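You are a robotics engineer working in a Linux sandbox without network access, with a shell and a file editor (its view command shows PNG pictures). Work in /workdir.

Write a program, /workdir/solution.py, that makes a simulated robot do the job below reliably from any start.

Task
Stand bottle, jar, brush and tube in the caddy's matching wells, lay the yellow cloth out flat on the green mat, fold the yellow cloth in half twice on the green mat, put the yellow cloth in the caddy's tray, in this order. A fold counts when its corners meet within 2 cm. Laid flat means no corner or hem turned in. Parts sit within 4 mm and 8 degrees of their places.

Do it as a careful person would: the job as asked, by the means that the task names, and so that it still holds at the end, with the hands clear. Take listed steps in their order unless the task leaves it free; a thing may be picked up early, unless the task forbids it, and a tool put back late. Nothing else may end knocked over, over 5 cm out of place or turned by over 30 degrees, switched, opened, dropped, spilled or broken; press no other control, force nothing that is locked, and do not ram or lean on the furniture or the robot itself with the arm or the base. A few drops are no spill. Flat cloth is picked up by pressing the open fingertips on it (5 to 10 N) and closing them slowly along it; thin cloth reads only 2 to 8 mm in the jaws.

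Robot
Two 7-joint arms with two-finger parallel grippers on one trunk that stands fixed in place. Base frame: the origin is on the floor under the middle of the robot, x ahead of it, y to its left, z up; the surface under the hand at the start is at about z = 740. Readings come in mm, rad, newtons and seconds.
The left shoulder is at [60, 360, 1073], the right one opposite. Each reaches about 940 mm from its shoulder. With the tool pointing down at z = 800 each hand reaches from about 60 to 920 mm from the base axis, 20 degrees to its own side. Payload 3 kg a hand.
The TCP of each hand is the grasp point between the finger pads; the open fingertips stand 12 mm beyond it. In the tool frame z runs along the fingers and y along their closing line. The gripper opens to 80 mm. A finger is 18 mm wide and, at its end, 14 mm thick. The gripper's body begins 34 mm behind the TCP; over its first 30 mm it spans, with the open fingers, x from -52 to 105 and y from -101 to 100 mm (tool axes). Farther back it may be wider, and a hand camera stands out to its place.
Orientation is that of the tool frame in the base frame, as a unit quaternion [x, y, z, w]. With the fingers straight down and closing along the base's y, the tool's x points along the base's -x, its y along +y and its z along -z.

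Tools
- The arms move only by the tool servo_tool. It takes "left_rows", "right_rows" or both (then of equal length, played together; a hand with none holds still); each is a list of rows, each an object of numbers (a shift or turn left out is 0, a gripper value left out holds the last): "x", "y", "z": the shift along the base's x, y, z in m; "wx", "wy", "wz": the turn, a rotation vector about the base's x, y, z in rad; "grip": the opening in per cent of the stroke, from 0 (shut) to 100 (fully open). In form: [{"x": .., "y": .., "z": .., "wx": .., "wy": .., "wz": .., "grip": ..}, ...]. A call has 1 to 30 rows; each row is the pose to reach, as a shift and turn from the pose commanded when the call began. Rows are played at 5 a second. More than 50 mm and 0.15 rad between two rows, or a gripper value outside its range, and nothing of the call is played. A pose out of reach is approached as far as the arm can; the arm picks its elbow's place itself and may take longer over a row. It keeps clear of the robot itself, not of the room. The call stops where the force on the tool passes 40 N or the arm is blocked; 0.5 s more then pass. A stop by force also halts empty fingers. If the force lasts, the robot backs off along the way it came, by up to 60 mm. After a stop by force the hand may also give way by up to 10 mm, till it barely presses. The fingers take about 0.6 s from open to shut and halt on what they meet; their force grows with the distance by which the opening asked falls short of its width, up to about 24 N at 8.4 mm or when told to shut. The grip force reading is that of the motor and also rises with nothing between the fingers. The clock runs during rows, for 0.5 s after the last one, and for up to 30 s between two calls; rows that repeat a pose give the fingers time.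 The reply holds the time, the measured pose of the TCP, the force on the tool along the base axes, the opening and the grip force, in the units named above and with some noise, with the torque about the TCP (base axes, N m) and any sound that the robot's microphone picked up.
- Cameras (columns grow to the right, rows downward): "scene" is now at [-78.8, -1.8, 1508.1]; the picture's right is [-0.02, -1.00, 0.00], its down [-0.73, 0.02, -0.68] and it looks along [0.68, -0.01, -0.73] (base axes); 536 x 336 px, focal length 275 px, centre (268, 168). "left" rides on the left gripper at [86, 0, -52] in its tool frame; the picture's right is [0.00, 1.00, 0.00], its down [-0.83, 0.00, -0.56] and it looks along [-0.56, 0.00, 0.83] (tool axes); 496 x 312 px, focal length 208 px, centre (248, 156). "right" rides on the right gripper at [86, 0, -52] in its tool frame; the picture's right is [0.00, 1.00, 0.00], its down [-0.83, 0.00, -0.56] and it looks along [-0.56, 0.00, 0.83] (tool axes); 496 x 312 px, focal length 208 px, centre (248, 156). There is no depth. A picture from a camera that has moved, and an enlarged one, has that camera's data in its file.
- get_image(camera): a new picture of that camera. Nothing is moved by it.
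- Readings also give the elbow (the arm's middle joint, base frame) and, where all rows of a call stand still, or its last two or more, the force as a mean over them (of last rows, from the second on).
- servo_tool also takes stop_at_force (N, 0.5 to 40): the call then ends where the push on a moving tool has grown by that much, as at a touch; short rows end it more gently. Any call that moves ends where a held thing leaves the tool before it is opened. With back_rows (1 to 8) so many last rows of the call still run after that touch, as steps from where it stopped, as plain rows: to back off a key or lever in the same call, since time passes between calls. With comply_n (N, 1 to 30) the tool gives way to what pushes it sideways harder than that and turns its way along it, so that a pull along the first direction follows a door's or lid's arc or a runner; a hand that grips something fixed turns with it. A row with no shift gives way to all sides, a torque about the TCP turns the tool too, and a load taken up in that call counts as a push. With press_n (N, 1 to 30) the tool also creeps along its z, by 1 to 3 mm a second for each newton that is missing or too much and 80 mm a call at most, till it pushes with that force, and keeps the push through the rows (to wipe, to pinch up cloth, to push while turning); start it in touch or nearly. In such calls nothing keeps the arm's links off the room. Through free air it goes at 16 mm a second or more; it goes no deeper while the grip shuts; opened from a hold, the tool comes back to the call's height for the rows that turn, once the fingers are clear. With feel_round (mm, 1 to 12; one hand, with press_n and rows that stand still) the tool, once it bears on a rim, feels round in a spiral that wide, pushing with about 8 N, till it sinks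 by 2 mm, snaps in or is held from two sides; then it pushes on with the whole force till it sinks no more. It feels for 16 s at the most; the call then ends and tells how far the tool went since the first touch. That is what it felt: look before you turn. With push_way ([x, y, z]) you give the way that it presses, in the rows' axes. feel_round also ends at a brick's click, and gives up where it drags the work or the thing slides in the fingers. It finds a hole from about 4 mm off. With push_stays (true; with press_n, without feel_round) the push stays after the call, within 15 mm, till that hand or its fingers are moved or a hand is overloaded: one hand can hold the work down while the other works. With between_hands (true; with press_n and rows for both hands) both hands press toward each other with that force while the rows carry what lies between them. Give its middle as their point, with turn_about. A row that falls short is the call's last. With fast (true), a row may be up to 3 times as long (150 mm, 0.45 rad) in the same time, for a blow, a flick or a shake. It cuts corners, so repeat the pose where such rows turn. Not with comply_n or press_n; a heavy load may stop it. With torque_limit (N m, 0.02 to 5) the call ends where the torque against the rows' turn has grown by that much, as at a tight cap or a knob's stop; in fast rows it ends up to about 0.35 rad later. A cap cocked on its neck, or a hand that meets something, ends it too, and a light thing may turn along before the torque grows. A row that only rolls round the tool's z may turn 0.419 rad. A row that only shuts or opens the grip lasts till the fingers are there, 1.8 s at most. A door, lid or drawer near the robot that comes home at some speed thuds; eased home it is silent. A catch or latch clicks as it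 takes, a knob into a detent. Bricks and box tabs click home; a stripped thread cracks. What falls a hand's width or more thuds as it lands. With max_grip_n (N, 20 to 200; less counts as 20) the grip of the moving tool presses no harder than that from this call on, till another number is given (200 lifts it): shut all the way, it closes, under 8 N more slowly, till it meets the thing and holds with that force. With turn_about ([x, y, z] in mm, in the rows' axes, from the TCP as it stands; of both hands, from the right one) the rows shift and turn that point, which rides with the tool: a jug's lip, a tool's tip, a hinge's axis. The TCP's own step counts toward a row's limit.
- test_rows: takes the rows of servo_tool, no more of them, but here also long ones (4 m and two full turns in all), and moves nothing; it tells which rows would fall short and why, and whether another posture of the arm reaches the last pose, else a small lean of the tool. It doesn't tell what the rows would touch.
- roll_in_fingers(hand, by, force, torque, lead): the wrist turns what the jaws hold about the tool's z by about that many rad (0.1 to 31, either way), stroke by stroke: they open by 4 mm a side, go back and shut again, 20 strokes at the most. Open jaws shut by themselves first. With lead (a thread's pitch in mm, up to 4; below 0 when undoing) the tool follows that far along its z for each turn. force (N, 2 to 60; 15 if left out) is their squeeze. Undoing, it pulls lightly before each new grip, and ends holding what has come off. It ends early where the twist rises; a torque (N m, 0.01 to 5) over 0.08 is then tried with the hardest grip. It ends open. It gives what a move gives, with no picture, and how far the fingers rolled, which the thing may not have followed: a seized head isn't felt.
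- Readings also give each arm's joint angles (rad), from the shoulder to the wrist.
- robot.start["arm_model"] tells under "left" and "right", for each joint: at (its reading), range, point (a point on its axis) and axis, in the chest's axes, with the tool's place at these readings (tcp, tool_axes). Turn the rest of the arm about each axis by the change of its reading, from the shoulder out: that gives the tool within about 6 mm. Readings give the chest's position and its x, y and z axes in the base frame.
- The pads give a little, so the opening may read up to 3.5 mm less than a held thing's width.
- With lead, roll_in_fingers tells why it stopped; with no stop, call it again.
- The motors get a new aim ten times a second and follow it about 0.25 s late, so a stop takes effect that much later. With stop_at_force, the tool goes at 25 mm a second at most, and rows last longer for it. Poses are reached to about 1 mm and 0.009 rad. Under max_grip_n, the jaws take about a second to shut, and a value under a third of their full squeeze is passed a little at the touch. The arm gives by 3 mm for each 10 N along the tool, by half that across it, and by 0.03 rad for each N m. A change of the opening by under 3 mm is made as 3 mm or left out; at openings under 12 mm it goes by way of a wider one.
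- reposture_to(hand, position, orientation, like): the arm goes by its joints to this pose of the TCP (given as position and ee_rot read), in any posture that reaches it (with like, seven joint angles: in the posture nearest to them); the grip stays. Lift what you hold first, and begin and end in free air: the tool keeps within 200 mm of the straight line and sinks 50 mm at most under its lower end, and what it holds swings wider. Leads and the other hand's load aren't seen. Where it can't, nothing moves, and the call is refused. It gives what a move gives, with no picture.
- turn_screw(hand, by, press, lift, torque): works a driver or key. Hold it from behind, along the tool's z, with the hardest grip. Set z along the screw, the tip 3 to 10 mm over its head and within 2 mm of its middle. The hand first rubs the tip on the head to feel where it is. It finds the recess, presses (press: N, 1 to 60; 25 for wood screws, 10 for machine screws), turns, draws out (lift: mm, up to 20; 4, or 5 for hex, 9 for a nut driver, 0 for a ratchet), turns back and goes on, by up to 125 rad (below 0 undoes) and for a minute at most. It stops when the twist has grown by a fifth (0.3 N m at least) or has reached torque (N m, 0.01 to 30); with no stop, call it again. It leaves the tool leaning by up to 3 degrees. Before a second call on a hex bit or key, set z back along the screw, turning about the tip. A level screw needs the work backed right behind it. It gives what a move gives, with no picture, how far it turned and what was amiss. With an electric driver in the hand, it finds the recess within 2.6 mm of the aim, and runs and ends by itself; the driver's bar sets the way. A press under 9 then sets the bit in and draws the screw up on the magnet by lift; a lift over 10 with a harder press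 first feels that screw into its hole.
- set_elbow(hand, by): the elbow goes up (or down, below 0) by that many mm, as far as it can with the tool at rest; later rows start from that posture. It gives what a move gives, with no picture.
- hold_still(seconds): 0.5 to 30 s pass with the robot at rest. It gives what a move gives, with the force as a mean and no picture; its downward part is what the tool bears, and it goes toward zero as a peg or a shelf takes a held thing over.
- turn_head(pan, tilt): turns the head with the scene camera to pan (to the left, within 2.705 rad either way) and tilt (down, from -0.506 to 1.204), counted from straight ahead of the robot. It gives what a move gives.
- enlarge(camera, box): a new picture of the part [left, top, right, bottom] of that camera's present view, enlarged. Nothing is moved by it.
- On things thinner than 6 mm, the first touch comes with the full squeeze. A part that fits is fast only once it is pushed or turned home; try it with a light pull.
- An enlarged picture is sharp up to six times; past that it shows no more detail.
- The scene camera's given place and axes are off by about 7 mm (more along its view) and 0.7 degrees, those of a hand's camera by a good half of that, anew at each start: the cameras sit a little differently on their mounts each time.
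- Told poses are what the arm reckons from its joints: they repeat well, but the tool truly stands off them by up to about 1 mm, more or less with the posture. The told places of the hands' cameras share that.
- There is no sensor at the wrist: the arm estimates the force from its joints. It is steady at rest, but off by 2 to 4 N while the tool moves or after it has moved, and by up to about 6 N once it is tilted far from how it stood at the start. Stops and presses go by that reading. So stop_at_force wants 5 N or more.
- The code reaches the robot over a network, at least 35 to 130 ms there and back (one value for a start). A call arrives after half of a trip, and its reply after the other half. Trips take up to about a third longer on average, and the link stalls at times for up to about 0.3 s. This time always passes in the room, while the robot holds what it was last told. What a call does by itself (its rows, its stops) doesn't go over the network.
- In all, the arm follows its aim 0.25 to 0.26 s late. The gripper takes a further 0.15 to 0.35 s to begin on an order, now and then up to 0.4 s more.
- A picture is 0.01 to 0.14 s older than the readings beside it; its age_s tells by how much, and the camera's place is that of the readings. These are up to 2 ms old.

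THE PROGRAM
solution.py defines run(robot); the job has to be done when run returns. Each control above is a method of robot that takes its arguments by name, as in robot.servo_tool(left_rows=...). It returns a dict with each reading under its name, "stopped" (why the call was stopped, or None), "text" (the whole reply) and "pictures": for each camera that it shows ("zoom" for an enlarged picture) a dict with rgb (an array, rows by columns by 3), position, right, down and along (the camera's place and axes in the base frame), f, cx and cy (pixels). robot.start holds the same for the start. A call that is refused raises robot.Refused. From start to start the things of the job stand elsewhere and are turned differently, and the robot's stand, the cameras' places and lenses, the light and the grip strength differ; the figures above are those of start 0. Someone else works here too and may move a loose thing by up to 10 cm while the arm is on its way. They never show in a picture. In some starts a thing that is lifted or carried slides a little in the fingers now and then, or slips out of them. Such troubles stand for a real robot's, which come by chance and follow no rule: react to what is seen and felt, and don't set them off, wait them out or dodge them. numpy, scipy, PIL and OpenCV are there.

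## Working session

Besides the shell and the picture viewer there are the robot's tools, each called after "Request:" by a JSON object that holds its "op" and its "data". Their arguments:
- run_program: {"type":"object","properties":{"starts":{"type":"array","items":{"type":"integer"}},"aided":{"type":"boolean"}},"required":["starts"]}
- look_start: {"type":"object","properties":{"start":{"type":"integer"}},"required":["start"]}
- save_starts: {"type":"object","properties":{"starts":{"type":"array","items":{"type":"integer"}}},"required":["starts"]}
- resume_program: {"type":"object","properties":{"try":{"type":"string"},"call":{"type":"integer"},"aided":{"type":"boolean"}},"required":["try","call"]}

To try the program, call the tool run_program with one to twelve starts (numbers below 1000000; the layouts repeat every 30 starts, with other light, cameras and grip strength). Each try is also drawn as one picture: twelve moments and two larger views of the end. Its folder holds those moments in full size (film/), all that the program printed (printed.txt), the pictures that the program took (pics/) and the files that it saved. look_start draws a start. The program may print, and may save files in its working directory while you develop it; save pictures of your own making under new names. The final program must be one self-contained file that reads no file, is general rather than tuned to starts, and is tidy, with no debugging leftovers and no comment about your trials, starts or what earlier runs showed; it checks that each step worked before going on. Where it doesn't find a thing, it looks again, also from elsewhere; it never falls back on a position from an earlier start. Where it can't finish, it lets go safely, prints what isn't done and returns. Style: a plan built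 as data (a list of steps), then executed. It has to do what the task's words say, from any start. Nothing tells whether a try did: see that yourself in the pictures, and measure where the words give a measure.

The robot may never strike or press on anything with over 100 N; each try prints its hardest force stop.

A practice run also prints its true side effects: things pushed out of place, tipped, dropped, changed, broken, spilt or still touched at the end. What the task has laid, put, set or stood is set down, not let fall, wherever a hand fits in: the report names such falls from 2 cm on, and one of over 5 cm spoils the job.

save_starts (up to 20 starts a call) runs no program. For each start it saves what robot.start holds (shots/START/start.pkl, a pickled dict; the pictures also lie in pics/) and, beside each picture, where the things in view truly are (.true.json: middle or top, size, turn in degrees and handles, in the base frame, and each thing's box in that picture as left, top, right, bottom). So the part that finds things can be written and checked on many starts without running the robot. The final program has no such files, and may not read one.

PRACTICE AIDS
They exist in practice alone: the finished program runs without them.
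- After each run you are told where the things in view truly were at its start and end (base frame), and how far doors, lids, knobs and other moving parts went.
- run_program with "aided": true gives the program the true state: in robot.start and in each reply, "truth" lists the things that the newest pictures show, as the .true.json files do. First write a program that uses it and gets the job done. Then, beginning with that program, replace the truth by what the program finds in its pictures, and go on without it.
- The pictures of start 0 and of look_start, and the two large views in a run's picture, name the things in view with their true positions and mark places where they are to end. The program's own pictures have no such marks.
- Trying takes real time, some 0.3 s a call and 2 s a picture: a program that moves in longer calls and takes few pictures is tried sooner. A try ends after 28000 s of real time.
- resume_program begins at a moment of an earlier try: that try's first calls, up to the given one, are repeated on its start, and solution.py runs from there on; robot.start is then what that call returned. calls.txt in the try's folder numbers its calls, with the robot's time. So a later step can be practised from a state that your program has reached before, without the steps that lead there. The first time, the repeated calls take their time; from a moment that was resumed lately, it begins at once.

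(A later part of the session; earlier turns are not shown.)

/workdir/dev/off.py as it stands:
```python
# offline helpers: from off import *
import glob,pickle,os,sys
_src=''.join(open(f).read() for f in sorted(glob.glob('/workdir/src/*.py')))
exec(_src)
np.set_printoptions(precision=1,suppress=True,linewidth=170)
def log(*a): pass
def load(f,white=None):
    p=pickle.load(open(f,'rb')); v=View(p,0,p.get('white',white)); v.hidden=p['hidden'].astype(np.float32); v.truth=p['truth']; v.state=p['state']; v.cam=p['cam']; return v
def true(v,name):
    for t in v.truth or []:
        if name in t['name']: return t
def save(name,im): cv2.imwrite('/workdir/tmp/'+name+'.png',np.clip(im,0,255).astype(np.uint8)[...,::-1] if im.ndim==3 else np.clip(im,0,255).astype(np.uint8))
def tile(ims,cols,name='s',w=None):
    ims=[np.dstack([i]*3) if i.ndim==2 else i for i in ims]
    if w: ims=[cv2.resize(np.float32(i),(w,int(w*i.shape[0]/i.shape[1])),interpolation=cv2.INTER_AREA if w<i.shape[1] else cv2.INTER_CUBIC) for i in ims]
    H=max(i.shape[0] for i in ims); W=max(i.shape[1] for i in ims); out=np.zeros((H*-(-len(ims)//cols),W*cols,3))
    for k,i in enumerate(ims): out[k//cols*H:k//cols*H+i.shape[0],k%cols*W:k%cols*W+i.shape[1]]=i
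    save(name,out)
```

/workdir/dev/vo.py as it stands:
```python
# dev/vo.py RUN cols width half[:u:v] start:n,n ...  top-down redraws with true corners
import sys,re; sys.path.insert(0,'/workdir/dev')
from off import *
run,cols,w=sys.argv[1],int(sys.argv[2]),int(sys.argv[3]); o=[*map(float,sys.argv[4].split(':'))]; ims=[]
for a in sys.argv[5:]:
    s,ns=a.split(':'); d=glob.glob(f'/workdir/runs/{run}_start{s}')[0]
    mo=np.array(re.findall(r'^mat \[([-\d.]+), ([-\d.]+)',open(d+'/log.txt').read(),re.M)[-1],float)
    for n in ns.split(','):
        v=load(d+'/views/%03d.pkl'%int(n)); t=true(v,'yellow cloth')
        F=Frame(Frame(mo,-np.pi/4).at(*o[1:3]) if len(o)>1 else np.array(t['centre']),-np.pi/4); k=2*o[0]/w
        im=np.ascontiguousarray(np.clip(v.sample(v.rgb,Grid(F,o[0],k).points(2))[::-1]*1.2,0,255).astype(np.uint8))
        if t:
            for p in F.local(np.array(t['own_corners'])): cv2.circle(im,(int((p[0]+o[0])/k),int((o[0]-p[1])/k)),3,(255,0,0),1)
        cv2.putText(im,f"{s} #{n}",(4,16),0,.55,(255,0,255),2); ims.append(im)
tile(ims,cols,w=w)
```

Request:
{"op": "run_program", "data": {"starts": [0,1,2,3,4,5,7,8,9,10,12,17], "aided": true}}

```text
start 0: the program ran to its end; ended at 411 s after 274 calls; force stops 0; side effects: none; picture: runs/022_start0/film.png
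truly, at the start (base frame, mm): alcohol bottle middle [477.0, 152.0, 788.0], turned -45.0 degrees; flux jar middle [481.0, 7.0, 765.0], turned -45.0 degrees; dusting brush middle [407.0, 74.0, 783.0], turned -45.0 degrees; swab tube middle [548.0, 81.0, 778.0], turned -45.0 degrees; yellow cloth middle [819.0, -204.0, 758.0], its own corners [[892.0, -138.0, 741.0], [866.0, -225.0, 741.0], [788.0, -258.0, 744.0], [729.0, -131.0, 741.0]], 21% lying open; caddy's tray top [481.0, 78.0, 744.0], turned -45.0 degrees; cleaning caddy middle [506.0, 103.0, 751.0], turned -45.0 degrees
truly, at the end (base frame, mm): alcohol bottle middle [477.0, 152.0, 788.0], turned -45.0 degrees; flux jar middle [481.0, 7.0, 765.0], turned -45.0 degrees; dusting brush middle [407.0, 74.0, 783.0], turned -45.0 degrees; swab tube middle [548.0, 81.0, 778.0], turned -45.0 degrees; yellow cloth middle [738.0, -119.0, 742.0], its own corners [[942.0, -127.0, 741.0], [746.0, 83.0, 750.0], [533.0, -110.0, 745.0], [732.0, -323.0, 742.0]], 98% lying open; green mat top [827.0, -191.0, 740.0], turned -45.0 degrees; caddy's tray top [481.0, 78.0, 744.0], turned -45.0 degrees; cleaning caddy middle [506.0, 103.0, 751.0], turned -45.0 degrees
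Not done: fold the cloth in half; fold the cloth in half again; put the cloth in the tray

start 1: the program ran to its end; ended at 455 s after 267 calls; force stops 0; side effects: none; picture: runs/022_start1/film.png
truly, at the start (base frame, mm): alcohol bottle middle [477.0, 223.0, 788.0], turned -45.0 degrees; flux jar middle [481.0, 78.0, 765.0], turned -45.0 degrees; dusting brush middle [407.0, 145.0, 783.0], turned -45.0 degrees; swab tube middle [548.0, 152.0, 778.0], turned -45.0 degrees; yellow cloth middle [819.0, -133.0, 758.0], its own corners [[892.0, -68.0, 741.0], [866.0, -154.0, 741.0], [788.0, -187.0, 744.0], [729.0, -60.0, 741.0]], 21% lying open; green mat top [827.0, -120.0, 740.0], turned -45.0 degrees; caddy's tray top [481.0, 148.0, 744.0], turned -45.0 degrees; cleaning caddy middle [506.0, 173.0, 751.0], turned -45.0 degrees
truly, at the end (base frame, mm): alcohol bottle middle [477.0, 223.0, 788.0], turned -45.0 degrees; flux jar middle [481.0, 78.0, 765.0], turned -45.0 degrees; dusting brush middle [407.0, 145.0, 783.0], turned -45.0 degrees; swab tube middle [548.0, 152.0, 778.0], turned -45.0 degrees; yellow cloth middle [760.0, -43.0, 746.0], its own corners [[709.0, 83.0, 753.0], [623.0, 4.0, 741.0], [689.0, -191.0, 741.0], [836.0, -91.0, 743.0]], 62% lying open; green mat top [827.0, -120.0, 740.0], turned -45.0 degrees; caddy's tray top [481.0, 148.0, 744.0], turned -45.0 degrees; cleaning caddy middle [506.0, 173.0, 751.0], turned -45.0 degrees
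Not done: lay the cloth out flat on the mat; fold the cloth in half; fold the cloth in half again; put the cloth in the tray

start 2: the program ran to its end; ended at 462 s after 272 calls; force stops 0; side effects: none; picture: runs/022_start2/film.png
truly, at the start (base frame, mm): alcohol bottle middle [477.0, 152.0, 788.0], turned -45.0 degrees; flux jar middle [481.0, 7.0, 765.0], turned -45.0 degrees; dusting brush middle [407.0, 74.0, 783.0], turned -45.0 degrees; swab tube middle [548.0, 81.0, 778.0], turned -45.0 degrees; yellow cloth middle [819.0, -204.0, 758.0], its own corners [[892.0, -138.0, 741.0], [866.0, -225.0, 741.0], [788.0, -258.0, 744.0], [729.0, -131.0, 741.0]], 21% lying open; green mat top [827.0, -191.0, 740.0], turned -45.0 degrees; caddy's tray top [481.0, 78.0, 744.0], turned -45.0 degrees; cleaning caddy middle [506.0, 103.0, 751.0], turned -45.0 degrees
truly, at the end (base frame, mm): alcohol bottle middle [477.0, 152.0, 788.0], turned -45.0 degrees; flux jar middle [481.0, 7.0, 765.0], turned -45.0 degrees; dusting brush middle [407.0, 74.0, 783.0], turned -45.0 degrees; swab tube middle [548.0, 81.0, 778.0], turned -45.0 degrees; yellow cloth middle [699.0, -79.0, 751.0], its own corners [[734.0, -172.0, 744.0], [805.0, -43.0, 752.0], [791.0, -62.0, 741.0], [698.0, -153.0, 757.0]], 26% lying open; green mat top [827.0, -191.0, 740.0], turned -45.0 degrees; caddy's tray top [481.0, 78.0, 744.0], turned -45.0 degrees; cleaning caddy middle [506.0, 103.0, 751.0], turned -45.0 degrees
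Not done: lay the cloth out flat on the mat; fold the cloth in half; fold the cloth in half again; put the cloth in the tray

start 3: the program ran to its end; ended at 430 s after 255 calls; force stops 0; side effects: none; picture: runs/022_start3/film.png
truly, at the start (base frame, mm): alcohol bottle middle [442.0, 187.0, 788.0], turned -45.0 degrees; flux jar middle [445.0, 42.0, 765.0], turned -45.0 degrees; dusting brush middle [371.0, 110.0, 783.0], turned -45.0 degrees; swab tube middle [513.0, 117.0, 778.0], turned -45.0 degrees; yellow cloth middle [784.0, -168.0, 758.0], its own corners [[857.0, -103.0, 741.0], [831.0, -190.0, 741.0], [752.0, -223.0, 744.0], [694.0, -95.0, 741.0]], 21% lying open; green mat top [792.0, -156.0, 740.0], turned -45.0 degrees; caddy's tray top [445.0, 113.0, 744.0], turned -45.0 degrees; cleaning caddy middle [470.0, 138.0, 751.0], turned -45.0 degrees
truly, at the end (base frame, mm): alcohol bottle middle [442.0, 187.0, 788.0], turned -45.0 degrees; flux jar middle [445.0, 42.0, 765.0], turned -45.0 degrees; dusting brush middle [371.0, 110.0, 783.0], turned -45.0 degrees; swab tube middle [513.0, 117.0, 778.0], turned -45.0 degrees; yellow cloth middle [690.0, -50.0, 745.0], its own corners [[533.0, -84.0, 742.0], [681.0, -243.0, 745.0], [842.0, -104.0, 756.0], [649.0, 82.0, 753.0]], 69% lying open; green mat top [792.0, -156.0, 740.0], turned -45.0 degrees; caddy's tray top [445.0, 113.0, 744.0], turned -45.0 degrees; cleaning caddy middle [470.0, 138.0, 751.0], turned -45.0 degrees
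Not done: lay the cloth out flat on the mat; fold the cloth in half; fold the cloth in half again; put the cloth in the tray

start 4: the program ran to its end; ended at 460 s after 292 calls; force stops 0; side effects: none; picture: runs/022_start4/film.png
truly, at the start (base frame, mm): alcohol bottle middle [477.0, 152.0, 788.0], turned -45.0 degrees; flux jar middle [481.0, 7.0, 765.0], turned -45.0 degrees; dusting brush middle [407.0, 74.0, 783.0], turned -45.0 degrees; swab tube middle [548.0, 81.0, 778.0], turned -45.0 degrees; yellow cloth middle [819.0, -204.0, 758.0], its own corners [[892.0, -138.0, 741.0], [866.0, -225.0, 741.0], [788.0, -258.0, 744.0], [729.0, -131.0, 741.0]], 21% lying open; green mat top [827.0, -191.0, 740.0], turned -45.0 degrees; caddy's tray top [481.0, 78.0, 744.0], turned -45.0 degrees; cleaning caddy middle [506.0, 103.0, 751.0], turned -45.0 degrees
truly, at the end (base frame, mm): alcohol bottle middle [477.0, 152.0, 788.0], turned -45.0 degrees; flux jar middle [481.0, 7.0, 765.0], turned -45.0 degrees; dusting brush middle [407.0, 74.0, 783.0], turned -45.0 degrees; swab tube middle [548.0, 81.0, 778.0], turned -45.0 degrees; yellow cloth middle [692.0, -65.0, 752.0], its own corners [[678.0, -154.0, 741.0], [765.0, 3.0, 762.0], [730.0, -98.0, 741.0], [682.0, -78.0, 741.0]], 25% lying open; green mat top [827.0, -191.0, 740.0], turned -45.0 degrees; caddy's tray top [481.0, 78.0, 744.0], turned -45.0 degrees; cleaning caddy middle [506.0, 103.0, 751.0], turned -45.0 degrees
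Not done: lay the cloth out flat on the mat; fold the cloth in half; fold the cloth in half again; put the cloth in the tray

start 5: the program ran to its end; ended at 427 s after 249 calls; force stops 0; side effects: none; picture: runs/022_start5/film.png
truly, at the start (base frame, mm): alcohol bottle middle [477.0, 152.0, 788.0], turned -45.0 degrees; flux jar middle [481.0, 7.0, 765.0], turned -45.0 degrees; dusting brush middle [407.0, 74.0, 783.0], turned -45.0 degrees; swab tube middle [548.0, 81.0, 778.0], turned -45.0 degrees; yellow cloth middle [819.0, -204.0, 758.0], its own corners [[892.0, -138.0, 741.0], [866.0, -225.0, 741.0], [788.0, -258.0, 744.0], [729.0, -131.0, 741.0]], 21% lying open; green mat top [827.0, -191.0, 740.0], turned -45.0 degrees; caddy's tray top [481.0, 78.0, 744.0], turned -45.0 degrees; cleaning caddy middle [506.0, 103.0, 751.0], turned -45.0 degrees
truly, at the end (base frame, mm): alcohol bottle middle [477.0, 152.0, 788.0], turned -45.0 degrees; flux jar middle [481.0, 7.0, 765.0], turned -45.0 degrees; dusting brush middle [407.0, 74.0, 783.0], turned -45.0 degrees; swab tube middle [548.0, 81.0, 778.0], turned -45.0 degrees; yellow cloth middle [745.0, -94.0, 748.0], its own corners [[676.0, 31.0, 744.0], [876.0, -150.0, 757.0], [675.0, -278.0, 742.0], [728.0, -144.0, 741.0]], 50% lying open; green mat top [827.0, -191.0, 740.0], turned -45.0 degrees; caddy's tray top [481.0, 78.0, 744.0], turned -45.0 degrees; cleaning caddy middle [506.0, 103.0, 751.0], turned -45.0 degrees
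Not done: lay the cloth out flat on the mat; fold the cloth in half; fold the cloth in half again; put the cloth in the tray

start 7: the program ran to its end; ended at 420 s after 250 calls; force stops 0; side effects: none; picture: runs/022_start7/film.png
truly, at the start (base frame, mm): alcohol bottle middle [477.0, 223.0, 788.0], turned -45.0 degrees; flux jar middle [481.0, 78.0, 765.0], turned -45.0 degrees; dusting brush middle [407.0, 145.0, 783.0], turned -45.0 degrees; swab tube middle [548.0, 152.0, 778.0], turned -45.0 degrees; yellow cloth middle [819.0, -133.0, 758.0], its own corners [[892.0, -68.0, 741.0], [866.0, -154.0, 741.0], [788.0, -187.0, 744.0], [729.0, -60.0, 741.0]], 21% lying open; green mat top [827.0, -120.0, 740.0], turned -45.0 degrees; caddy's tray top [481.0, 148.0, 744.0], turned -45.0 degrees; cleaning caddy middle [506.0, 173.0, 751.0], turned -45.0 degrees
truly, at the end (base frame, mm): alcohol bottle middle [477.0, 223.0, 788.0], turned -45.0 degrees; flux jar middle [481.0, 78.0, 765.0], turned -45.0 degrees; dusting brush middle [407.0, 145.0, 783.0], turned -45.0 degrees; swab tube middle [548.0, 152.0, 778.0], turned -45.0 degrees; yellow cloth middle [737.0, -14.0, 746.0], its own corners [[891.0, -54.0, 755.0], [731.0, 102.0, 771.0], [699.0, -50.0, 741.0], [729.0, -202.0, 741.0]], 59% lying open; green mat top [827.0, -120.0, 740.0], turned -45.0 degrees; caddy's tray top [481.0, 148.0, 744.0], turned -45.0 degrees; cleaning caddy middle [506.0, 173.0, 751.0], turned -45.0 degrees
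Not done: lay the cloth out flat on the mat; fold the cloth in half; fold the cloth in half again; put the cloth in the tray

start 8: the program ran to its end; ended at 423 s after 256 calls; force stops 0; side effects: none; picture: runs/022_start8/film.png
truly, at the start (base frame, mm): alcohol bottle middle [442.0, 258.0, 788.0], turned -45.0 degrees; flux jar middle [445.0, 113.0, 765.0], turned -45.0 degrees; dusting brush middle [371.0, 180.0, 783.0], turned -45.0 degrees; swab tube middle [513.0, 187.0, 778.0], turned -45.0 degrees; yellow cloth middle [784.0, -98.0, 758.0], its own corners [[857.0, -32.0, 741.0], [831.0, -119.0, 741.0], [752.0, -152.0, 744.0], [694.0, -24.0, 741.0]], 21% lying open; green mat top [792.0, -85.0, 740.0], turned -45.0 degrees; caddy's tray top [445.0, 184.0, 744.0], turned -45.0 degrees; cleaning caddy middle [470.0, 209.0, 751.0], turned -45.0 degrees
truly, at the end (base frame, mm): alcohol bottle middle [442.0, 258.0, 788.0], turned -45.0 degrees; flux jar middle [445.0, 113.0, 765.0], turned -45.0 degrees; dusting brush middle [371.0, 180.0, 783.0], turned -45.0 degrees; swab tube middle [513.0, 187.0, 778.0], turned -45.0 degrees; yellow cloth middle [688.0, -4.0, 744.0], its own corners [[680.0, -207.0, 741.0], [620.0, 3.0, 741.0], [734.0, 166.0, 741.0], [872.0, 7.0, 758.0]], 74% lying open; green mat top [792.0, -85.0, 740.0], turned -45.0 degrees; caddy's tray top [445.0, 184.0, 744.0], turned -45.0 degrees; cleaning caddy middle [470.0, 209.0, 751.0], turned -45.0 degrees
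Not done: lay the cloth out flat on the mat; fold the cloth in half; fold the cloth in half again; put the cloth in the tray

start 9: the program ran to its end; ended at 459 s after 259 calls; force stops 1, the hardest at 40 N; side effects: none; picture: runs/022_start9/film.png
truly, at the start (base frame, mm): alcohol bottle middle [477.0, 152.0, 788.0], turned -45.0 degrees; flux jar middle [481.0, 7.0, 765.0], turned -45.0 degrees; dusting brush middle [407.0, 74.0, 783.0], turned -45.0 degrees; swab tube middle [548.0, 81.0, 778.0], turned -45.0 degrees; yellow cloth middle [819.0, -204.0, 758.0], its own corners [[892.0, -138.0, 741.0], [866.0, -225.0, 741.0], [788.0, -258.0, 744.0], [729.0, -131.0, 741.0]], 21% lying open; green mat top [827.0, -191.0, 740.0], turned -45.0 degrees; caddy's tray top [481.0, 78.0, 744.0], turned -45.0 degrees; cleaning caddy middle [506.0, 103.0, 751.0], turned -45.0 degrees
truly, at the end (base frame, mm): alcohol bottle middle [477.0, 152.0, 788.0], turned -45.0 degrees; flux jar middle [481.0, 7.0, 765.0], turned -45.0 degrees; dusting brush middle [407.0, 74.0, 783.0], turned -45.0 degrees; swab tube middle [548.0, 81.0, 778.0], turned -45.0 degrees; yellow cloth middle [791.0, -50.0, 750.0], its own corners [[689.0, -199.0, 741.0], [719.0, 4.0, 741.0], [724.0, 96.0, 755.0], [873.0, -136.0, 751.0]], 36% lying open; green mat top [827.0, -191.0, 740.0], turned -45.0 degrees; caddy's tray top [481.0, 78.0, 744.0], turned -45.0 degrees; cleaning caddy middle [506.0, 103.0, 751.0], turned -45.0 degrees
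Not done: lay the cloth out flat on the mat; fold the cloth in half; fold the cloth in half again; put the cloth in the tray

start 10: the program ran to its end; ended at 407 s after 224 calls; force stops 0; side effects: none; picture: runs/022_start10/film.png
truly, at the start (base frame, mm): alcohol bottle middle [477.0, 152.0, 788.0], turned -45.0 degrees; flux jar middle [481.0, 7.0, 765.0], turned -45.0 degrees; dusting brush middle [407.0, 74.0, 783.0], turned -45.0 degrees; swab tube middle [548.0, 81.0, 778.0], turned -45.0 degrees; yellow cloth middle [819.0, -204.0, 758.0], its own corners [[892.0, -138.0, 741.0], [866.0, -225.0, 741.0], [788.0, -258.0, 744.0], [729.0, -131.0, 741.0]], 21% lying open; green mat top [827.0, -191.0, 740.0], turned -45.0 degrees; caddy's tray top [481.0, 78.0, 744.0], turned -45.0 degrees; cleaning caddy middle [506.0, 103.0, 751.0], turned -45.0 degrees
truly, at the end (base frame, mm): alcohol bottle middle [477.0, 152.0, 788.0], turned -45.0 degrees; flux jar middle [481.0, 7.0, 765.0], turned -45.0 degrees; dusting brush middle [407.0, 74.0, 783.0], turned -45.0 degrees; swab tube middle [548.0, 81.0, 778.0], turned -45.0 degrees; yellow cloth middle [733.0, -104.0, 743.0], its own corners [[692.0, 30.0, 754.0], [881.0, -151.0, 768.0], [711.0, -301.0, 752.0], [540.0, -69.0, 745.0]], 82% lying open; green mat top [827.0, -191.0, 740.0], turned -45.0 degrees; caddy's tray top [481.0, 78.0, 744.0], turned -45.0 degrees; cleaning caddy middle [506.0, 103.0, 751.0], turned -45.0 degrees
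Not done: lay the cloth out flat on the mat; fold the cloth in half; fold the cloth in half again; put the cloth in the tray

start 12: the program ran to its end; ended at 433 s after 261 calls; force stops 0; side effects: none; picture: runs/022_start12/film.png
truly, at the start (base frame, mm): alcohol bottle middle [477.0, 152.0, 788.0], turned -45.0 degrees; flux jar middle [481.0, 7.0, 765.0], turned -45.0 degrees; dusting brush middle [407.0, 74.0, 783.0], turned -45.0 degrees; swab tube middle [548.0, 81.0, 778.0], turned -45.0 degrees; yellow cloth middle [819.0, -204.0, 758.0], its own corners [[892.0, -138.0, 741.0], [866.0, -225.0, 741.0], [788.0, -258.0, 744.0], [729.0, -131.0, 741.0]], 21% lying open; green mat top [827.0, -191.0, 740.0], turned -45.0 degrees; caddy's tray top [481.0, 78.0, 744.0], turned -45.0 degrees; cleaning caddy middle [506.0, 103.0, 751.0], turned -45.0 degrees
truly, at the end (base frame, mm): alcohol bottle middle [477.0, 152.0, 788.0], turned -45.0 degrees; flux jar middle [481.0, 7.0, 765.0], turned -45.0 degrees; dusting brush middle [407.0, 74.0, 783.0], turned -45.0 degrees; swab tube middle [548.0, 81.0, 778.0], turned -45.0 degrees; yellow cloth middle [726.0, -125.0, 744.0], its own corners [[518.0, -110.0, 741.0], [728.0, 22.0, 741.0], [932.0, -128.0, 741.0], [724.0, -319.0, 741.0]], 88% lying open; green mat top [827.0, -191.0, 740.0], turned -45.0 degrees; caddy's tray top [481.0, 78.0, 744.0], turned -45.0 degrees; cleaning caddy middle [506.0, 103.0, 751.0], turned -45.0 degrees
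Not done: lay the cloth out flat on the mat; fold the cloth in half; fold the cloth in half again; put the cloth in the tray

start 17: the program ran to its end; ended at 411 s after 236 calls; force stops 0; side effects: none; picture: runs/022_start17/film.png
truly, at the start (base frame, mm): alcohol bottle middle [407.0, 223.0, 788.0], turned -45.0 degrees; flux jar middle [410.0, 78.0, 765.0], turned -45.0 degrees; dusting brush middle [336.0, 145.0, 783.0], turned -45.0 degrees; swab tube middle [477.0, 152.0, 778.0], turned -45.0 degrees; yellow cloth middle [749.0, -133.0, 758.0], its own corners [[822.0, -68.0, 741.0], [795.0, -154.0, 741.0], [717.0, -187.0, 744.0], [659.0, -60.0, 741.0]], 21% lying open; green mat top [757.0, -120.0, 740.0], turned -45.0 degrees; caddy's tray top [410.0, 148.0, 744.0], turned -45.0 degrees; cleaning caddy middle [435.0, 173.0, 751.0], turned -45.0 degrees
truly, at the end (base frame, mm): alcohol bottle middle [407.0, 223.0, 788.0], turned -45.0 degrees; flux jar middle [410.0, 78.0, 765.0], turned -45.0 degrees; dusting brush middle [336.0, 145.0, 783.0], turned -45.0 degrees; swab tube middle [477.0, 152.0, 778.0], turned -45.0 degrees; yellow cloth middle [678.0, 24.0, 744.0], its own corners [[825.0, -84.0, 752.0], [604.0, 53.0, 742.0], [519.0, 101.0, 741.0], [614.0, -142.0, 741.0]], 64% lying open; green mat top [757.0, -120.0, 740.0], turned -45.0 degrees; caddy's tray top [410.0, 148.0, 744.0], turned -45.0 degrees; cleaning caddy middle [435.0, 173.0, 751.0], turned -45.0 degrees
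Not done: lay the cloth out flat on the mat; fold the cloth in half; fold the cloth in half again; put the cloth in the tray
```

```bash
cd /workdir; python dev/sum.py 022
```

```text
== start0
   o0.21#9 SPREAD R10.6 R2.4 L2.2 s340 R2.0 s241 o0.84#19 st22 g[2,7,2,4] t[1,4,10,12] a752 | 124 
   NEAR Lx R2.0 L2.0 s225 o0.94#26 st7 g[5,9,3,2] t[4,7,11,10] a857 | DONE 180 flat
   L2.2 R2.2 s231 o0.51#39 m[9,9] [298,142,299,148] st4 g[4,3,0,0] | 225 
   o0.51#41 m[9,9] [298,142,299,147] st5 g[4,3,0,0] | 226 
   SPREAD R2.0 L2.2 s368 R2.4 s237 o0.8#51 st10 g[9,1,14,6] t[7,3,67,30] a713 | 320 
   NEAR L2.0 R2.2 s236 o0.92#57 st34 g[0,8,3,3] t[34,4,4,14] a818 | 360 
   NEAR L2.4 Rx R2.0 s235 o0.98#64 st7 g[3,6,1,2] t[5,3,4,7] a860 | DONE 408 flat
== start1
   o0.21#9 SPREAD R1.8 L2.6 s277 R2.0 s242 | 101 a place is beyond the reach of the right hand [lay_out,turn_about,carry]
   o0.36#19 | 113 
   SPREAD R3.0 R2.4 L3.2 s252 R2.2 s277 | 212 a place is beyond the reach of the right hand [lay_out,turn_about,carry]
   o0.39#29 | 224 
   SPREAD Rx R3.6 R1.8 | 264 stopped in row 5 (right hand): the held thing left the tool; the comma [lay_out,find_an_edge,trail_l
   o0.4#31 | 269 
   SPREAD R2.4 L3.2 s343 R2.0 s221 o0.51#41 | 361 
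   TURN L2.2 R2.6 s236 o0.77#47 | 400 
   TURN L2.2 Rx R2.2 s176 o0.62#54 | 452 
== start2
   o0.21#9 SPREAD R2.0 L2.9 s282 R2.0 s209 o0.47#19 | 116 
   SPREAD R2.3 L3.2 s300 Rx R2.6 s215 o0.56#30 | 227 
   TURN Lx R2.3 L2.0 s211 o0.73#37 | 282 
   NEAR L2.3 R2.3 s240 o0.97#43 st5 g[3,5,1,2] t[9,3,6,7] a867 | DONE 323 flat
   L2.0 R2.0 s243 o0.5#56 m[7,20] [299,151,299,152] st5 g[2,3,5,5] | DONE 372 FOLD1
   L2.3 R2.9 | 437 the lower half of the cloth does not come to lie straight [fold_again,double]
   o0.26#72 | 458 
   o0.26#74 | 459 
== start3
   o0.21#9 SPREAD R1.9 L2.4 s292 R1.9 s215 o0.54#19 | 113 
   SPREAD R1.9 L2.6 s332 R2.1 s215 o0.6#29 | 209 
   TURN Lx R2.2 L2.4 s218 o0.72#36 | 261 
   TURN L2.9 R2.1 s205 o0.76#42 | 300 
   TURN L2.7 R2.6 s206 o0.74#48 | 337 
   TURN L2.7 R2.2 s205 o0.74#54 | 377 
   TURN Lx R2.6 L2.7 s202 o0.69#61 | 428 
== start4
   o0.21#9 SPREAD R2.1 L2.3 s325 R2.1 s242 o0.62#19 | 112 
   NEAR Lx R2.5 L2.1 s226 o0.94#26 st19 g[9,1,7,0] t[11,17,7,2] a818 | 159 
   SIDE L2.5 Rx R2.3 s227 o0.96#33 st5 g[1,2,3,2] t[4,2,10,2] a852 | DONE 211 flat
   L2.3 R2.1 s242 o0.47#46 m[6,9] [295,149,300,144] st11 g[1,4,8,10] | DONE 256 FOLD1
   L5.9 R2.5 | 279 an arm fell short of its aim [fold_again,double,draw_over_edge]
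   o0.38#50 | 295 
   o0.38#52 | 297 
   SPREAD R1.9 L2.5 s324 Rx R2.7 s214 o0.62#63 | 397 
   TURN Lx R2.5 Lx L2.1 s238 | 439 the cloth slipped out of the fingers [lay_out,turn_about,hang]
   o0.25#69 | 458 
== start5
   o0.21#9 SPREAD R2.0 L2.5 s295 R2.4 s192 o0.35#19 | 112 
   SPREAD R1.9 L2.4 s361 R2.0 s236 o0.55#29 | 201 
   TURN L2.2 R2.0 s176 | 221 an arm fell short of its aim [lay_out,turn_about,draw_over_edge]
   o0.51#33 | 239 
   SPREAD R2.2 L2.9 s264 R2.5 s200 o0.43#43 | 330 
   SPREAD R2.3 L2.5 s315 R2.2 s220 o0.5#53 | 424 
== start7
   o0.21#9 SPREAD R2.1 L2.7 s314 R1.8 s230 o0.72#19 | 116 
   NEAR Lx R2.0 L2.0 s228 o0.97#26 st6 g[4,1,6,2] t[5,1,4,4] a841 | DONE 166 flat
   L2.0 R2.5 s233 | 228 the lower half of the cloth does not come to lie straight [fold_once,double]
   o0.69#42 | 242 
   TURN L2.7 R3.6 s197 o0.53#48 | 280 
   SPREAD R2.0 L2.7 s346 R2.0 s190 o0.62#58 | 377 
   TURN L2.7 R2.2 s211 o0.59#64 | 417 
== start8
   o0.21#9 SPREAD R2.0 L2.2 s288 R1.7 s247 o0.7#19 | 118 
   NEAR L1.9 R2.0 s244 o0.96#25 st10 g[1,3,6,6] t[11,5,3,0] a833 | DONE 158 flat
   L1.9 R2.4 s236 o0.51#38 m[16,27] [293,146,300,149] st10 g[2,4,0,13] | DONE 203 FOLD1
   L3.4 R3.6 | 266 the lower half of the cloth does not come to lie straight [fold_again,double]
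   o0.34#54 | 283 
   o0.34#56 | 284 
   SPREAD R1.9 L2.6 s259 R1.7 s280 o0.55#66 | 380 
   TURN L2.2 R1.9 s190 o0.74#72 | 419 
== start9
   o0.21#9 SPREAD R1.9 L2.1 s314 R1.9 s222 o0.47#19 | 114 
   SPREAD R2.5 L3.1 s310 R2.1 s229 o0.45#29 | 210 
   SPREAD R2.3 **40N@249.3 L3.1 s308 Rx R3.4 s200 o0.28#40 | 315 
   SPREAD R1.9 | 342 the end of the cloth is out of sight [lay_out,find_an_edge,take_tip]
   o0.25#44 | 361 
   SPREAD R1.7 L2.3 s327 R1.9 s235 o0.36#54 | 456 
== start10
   o0.21#9 SPREAD R2.4 | 51 a tip of the cloth lies out of reach [lay_out,find_an_edge,take_tip]
   o0.26#13 | 69 
   SPREAD R2.6 | 97 a tip of the cloth lies out of reach [lay_out,find_an_edge,take_tip]
   o0.21#17 | 116 
   SPREAD R2.4 | 144 a tip of the cloth lies out of reach [lay_out,find_an_edge,take_tip]
   o0.2#21 | 164 
   SPREAD R3.1 R2.4 L1.9 s303 R2.4 s205 o0.46#31 | 273 
   SPREAD R1.9 L2.9 s340 R2.4 s235 o0.74#41 | 365 
   TURN L2.2 R1.9 s242 o0.82#47 st15 g[8,9,12,12] t[6,8,46,53] a729 | 404 
== start12
   o0.21#9 SPREAD R2.1 L2.3 s308 Rx R2.3 s280 o0.48#20 | 132 
   SPREAD Rx R2.1 Lx L2.7 s311 R2.7 s239 o0.69#31 | 250 
   NEAR L2.5 R2.1 s240 o0.96#37 st10 g[1,15,1,4] t[3,19,6,19] a849 | 290 
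   SIDE Lx R2.3 L2.5 s233 o0.94#44 st12 g[12,1,10,2] t[14,2,16,0] a830 | 342 
   TURN L1.7 R2.3 s234 o0.85#50 st10 g[1,12,5,4] t[2,9,43,26] a755 | 380 
   NEAR L2.7 Rx R2.3 s226 o0.88#57 st31 g[1,10,2,15] t[3,10,6,46] a772 | 429 
== start17
   o0.21#9 SPREAD R2.1 L2.4 s306 Rx R2.4 s199 o0.44#20 | 123 
   SPREAD R1.8 L2.8 s296 R2.1 s250 o0.52#30 | 218 
   SPREAD R2.4 L2.4 s333 R2.8 s199 o0.59#40 | 315 
   SPREAD R2.1 L2.4 s296 R2.4 s279 o0.64#50 | 408 
```

```bash
cd /workdir && python dev/vo.py 022 6 220 230:-130:-20 0:19 2:19,30 3:19,29,36,42,54 4:19 5:19,29 7:19 8:19 9:19,29 17:20,30,40 12:20,31 10:31,41,47 1:41; for s in 2 3 5 9 17; do grep "preedge\|drawn" runs/022_start$s/log.txt | head -4 | cut -c1-130; done
```

```text
  TRUE preedge #16 [[-271, -226, 289], [-10, -238, 275], [3, -200, 50], [-238, -215, 137]] 0.15 310.0
  TRUE drawn #17 [[-270, 69, 65], [-12, 59, 65], [-10, -128, 4], [-202, 35, 1]] 0.41 85.0
  TRUE preedge #27 [[-274, -246, 287], [-9, -254, 278], [-13, -244, 35], [-240, -226, 133]] 0.12 306.0
  TRUE drawn #28 [[-274, 48, 62], [-6, 48, 46], [-25, -148, 3], [-232, -9, 1]] 0.46 81.0
  TRUE preedge #16 [[-264, -242, 272], [-14, -232, 267], [1, -186, 52], [-200, -225, 102]] 0.11 302.0
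  TRUE drawn #17 [[-262, 53, 46], [-11, 63, 46], [13, -128, 1], [-175, -50, 45]] 0.47 77.0
  TRUE preedge #26 [[-258, -246, 275], [-13, -233, 265], [21, -209, 60], [-209, -215, 102]] 0.13 301.0
  TRUE drawn #27 [[-258, 47, 51], [-14, 68, 39], [19, -117, 3], [-243, -42, 1]] 0.54 76.0
  TRUE preedge #16 [[-237, -254, 254], [-27, -251, 278], [-32, -230, 36], [-156, -181, 143]] 0.13 300.0
  TRUE drawn #17 [[-237, 42, 27], [-27, 49, 50], [-78, -129, 21], [-126, 7, 1]] 0.31 76.0
  TRUE preedge #26 [[-260, -250, 290], [-1, -242, 289], [18, -205, 45], [-106, -207, 97]] 0.16 300.0
  TRUE drawn #27 [[-259, 45, 65], [0, 54, 62], [11, -126, 1], [-126, -67, 1]] 0.49 76.0
  TRUE preedge #16 [[-272, -239, 277], [-6, -240, 280], [-15, -203, 38], [-216, -227, 128]] 0.14 300.0
  TRUE drawn #17 [[-271, 56, 53], [-1, 62, 55], [-21, -120, 1], [-182, -34, 22]] 0.42 78.0
  TRUE preedge #26 [[-284, -241, 290], [-9, -248, 276], [-21, -217, 34], [-182, -146, 141]] 0.15 299.0
  TRUE drawn #27 [[-283, 54, 66], [-6, 53, 46], [-40, -142, 1], [-170, 1, 1]] 0.39 75.0
  TRUE preedge #17 [[-238, -234, 243], [-22, -246, 281], [-24, -217, 33], [-154, -188, 141]] 0.12 301.0
  TRUE drawn #18 [[-238, 60, 18], [-21, 49, 55], [-66, -157, 2], [-148, 11, 1]] 0.38 76.0
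  TRUE preedge #27 [[-257, -242, 255], [8, -236, 276], [-30, -206, 49], [-174, -207, 157]] 0.14 301.0
  TRUE drawn #28 [[-257, 52, 31], [7, 60, 50], [-31, -123, 7], [-164, -1, 5]] 0.41 76.0
```

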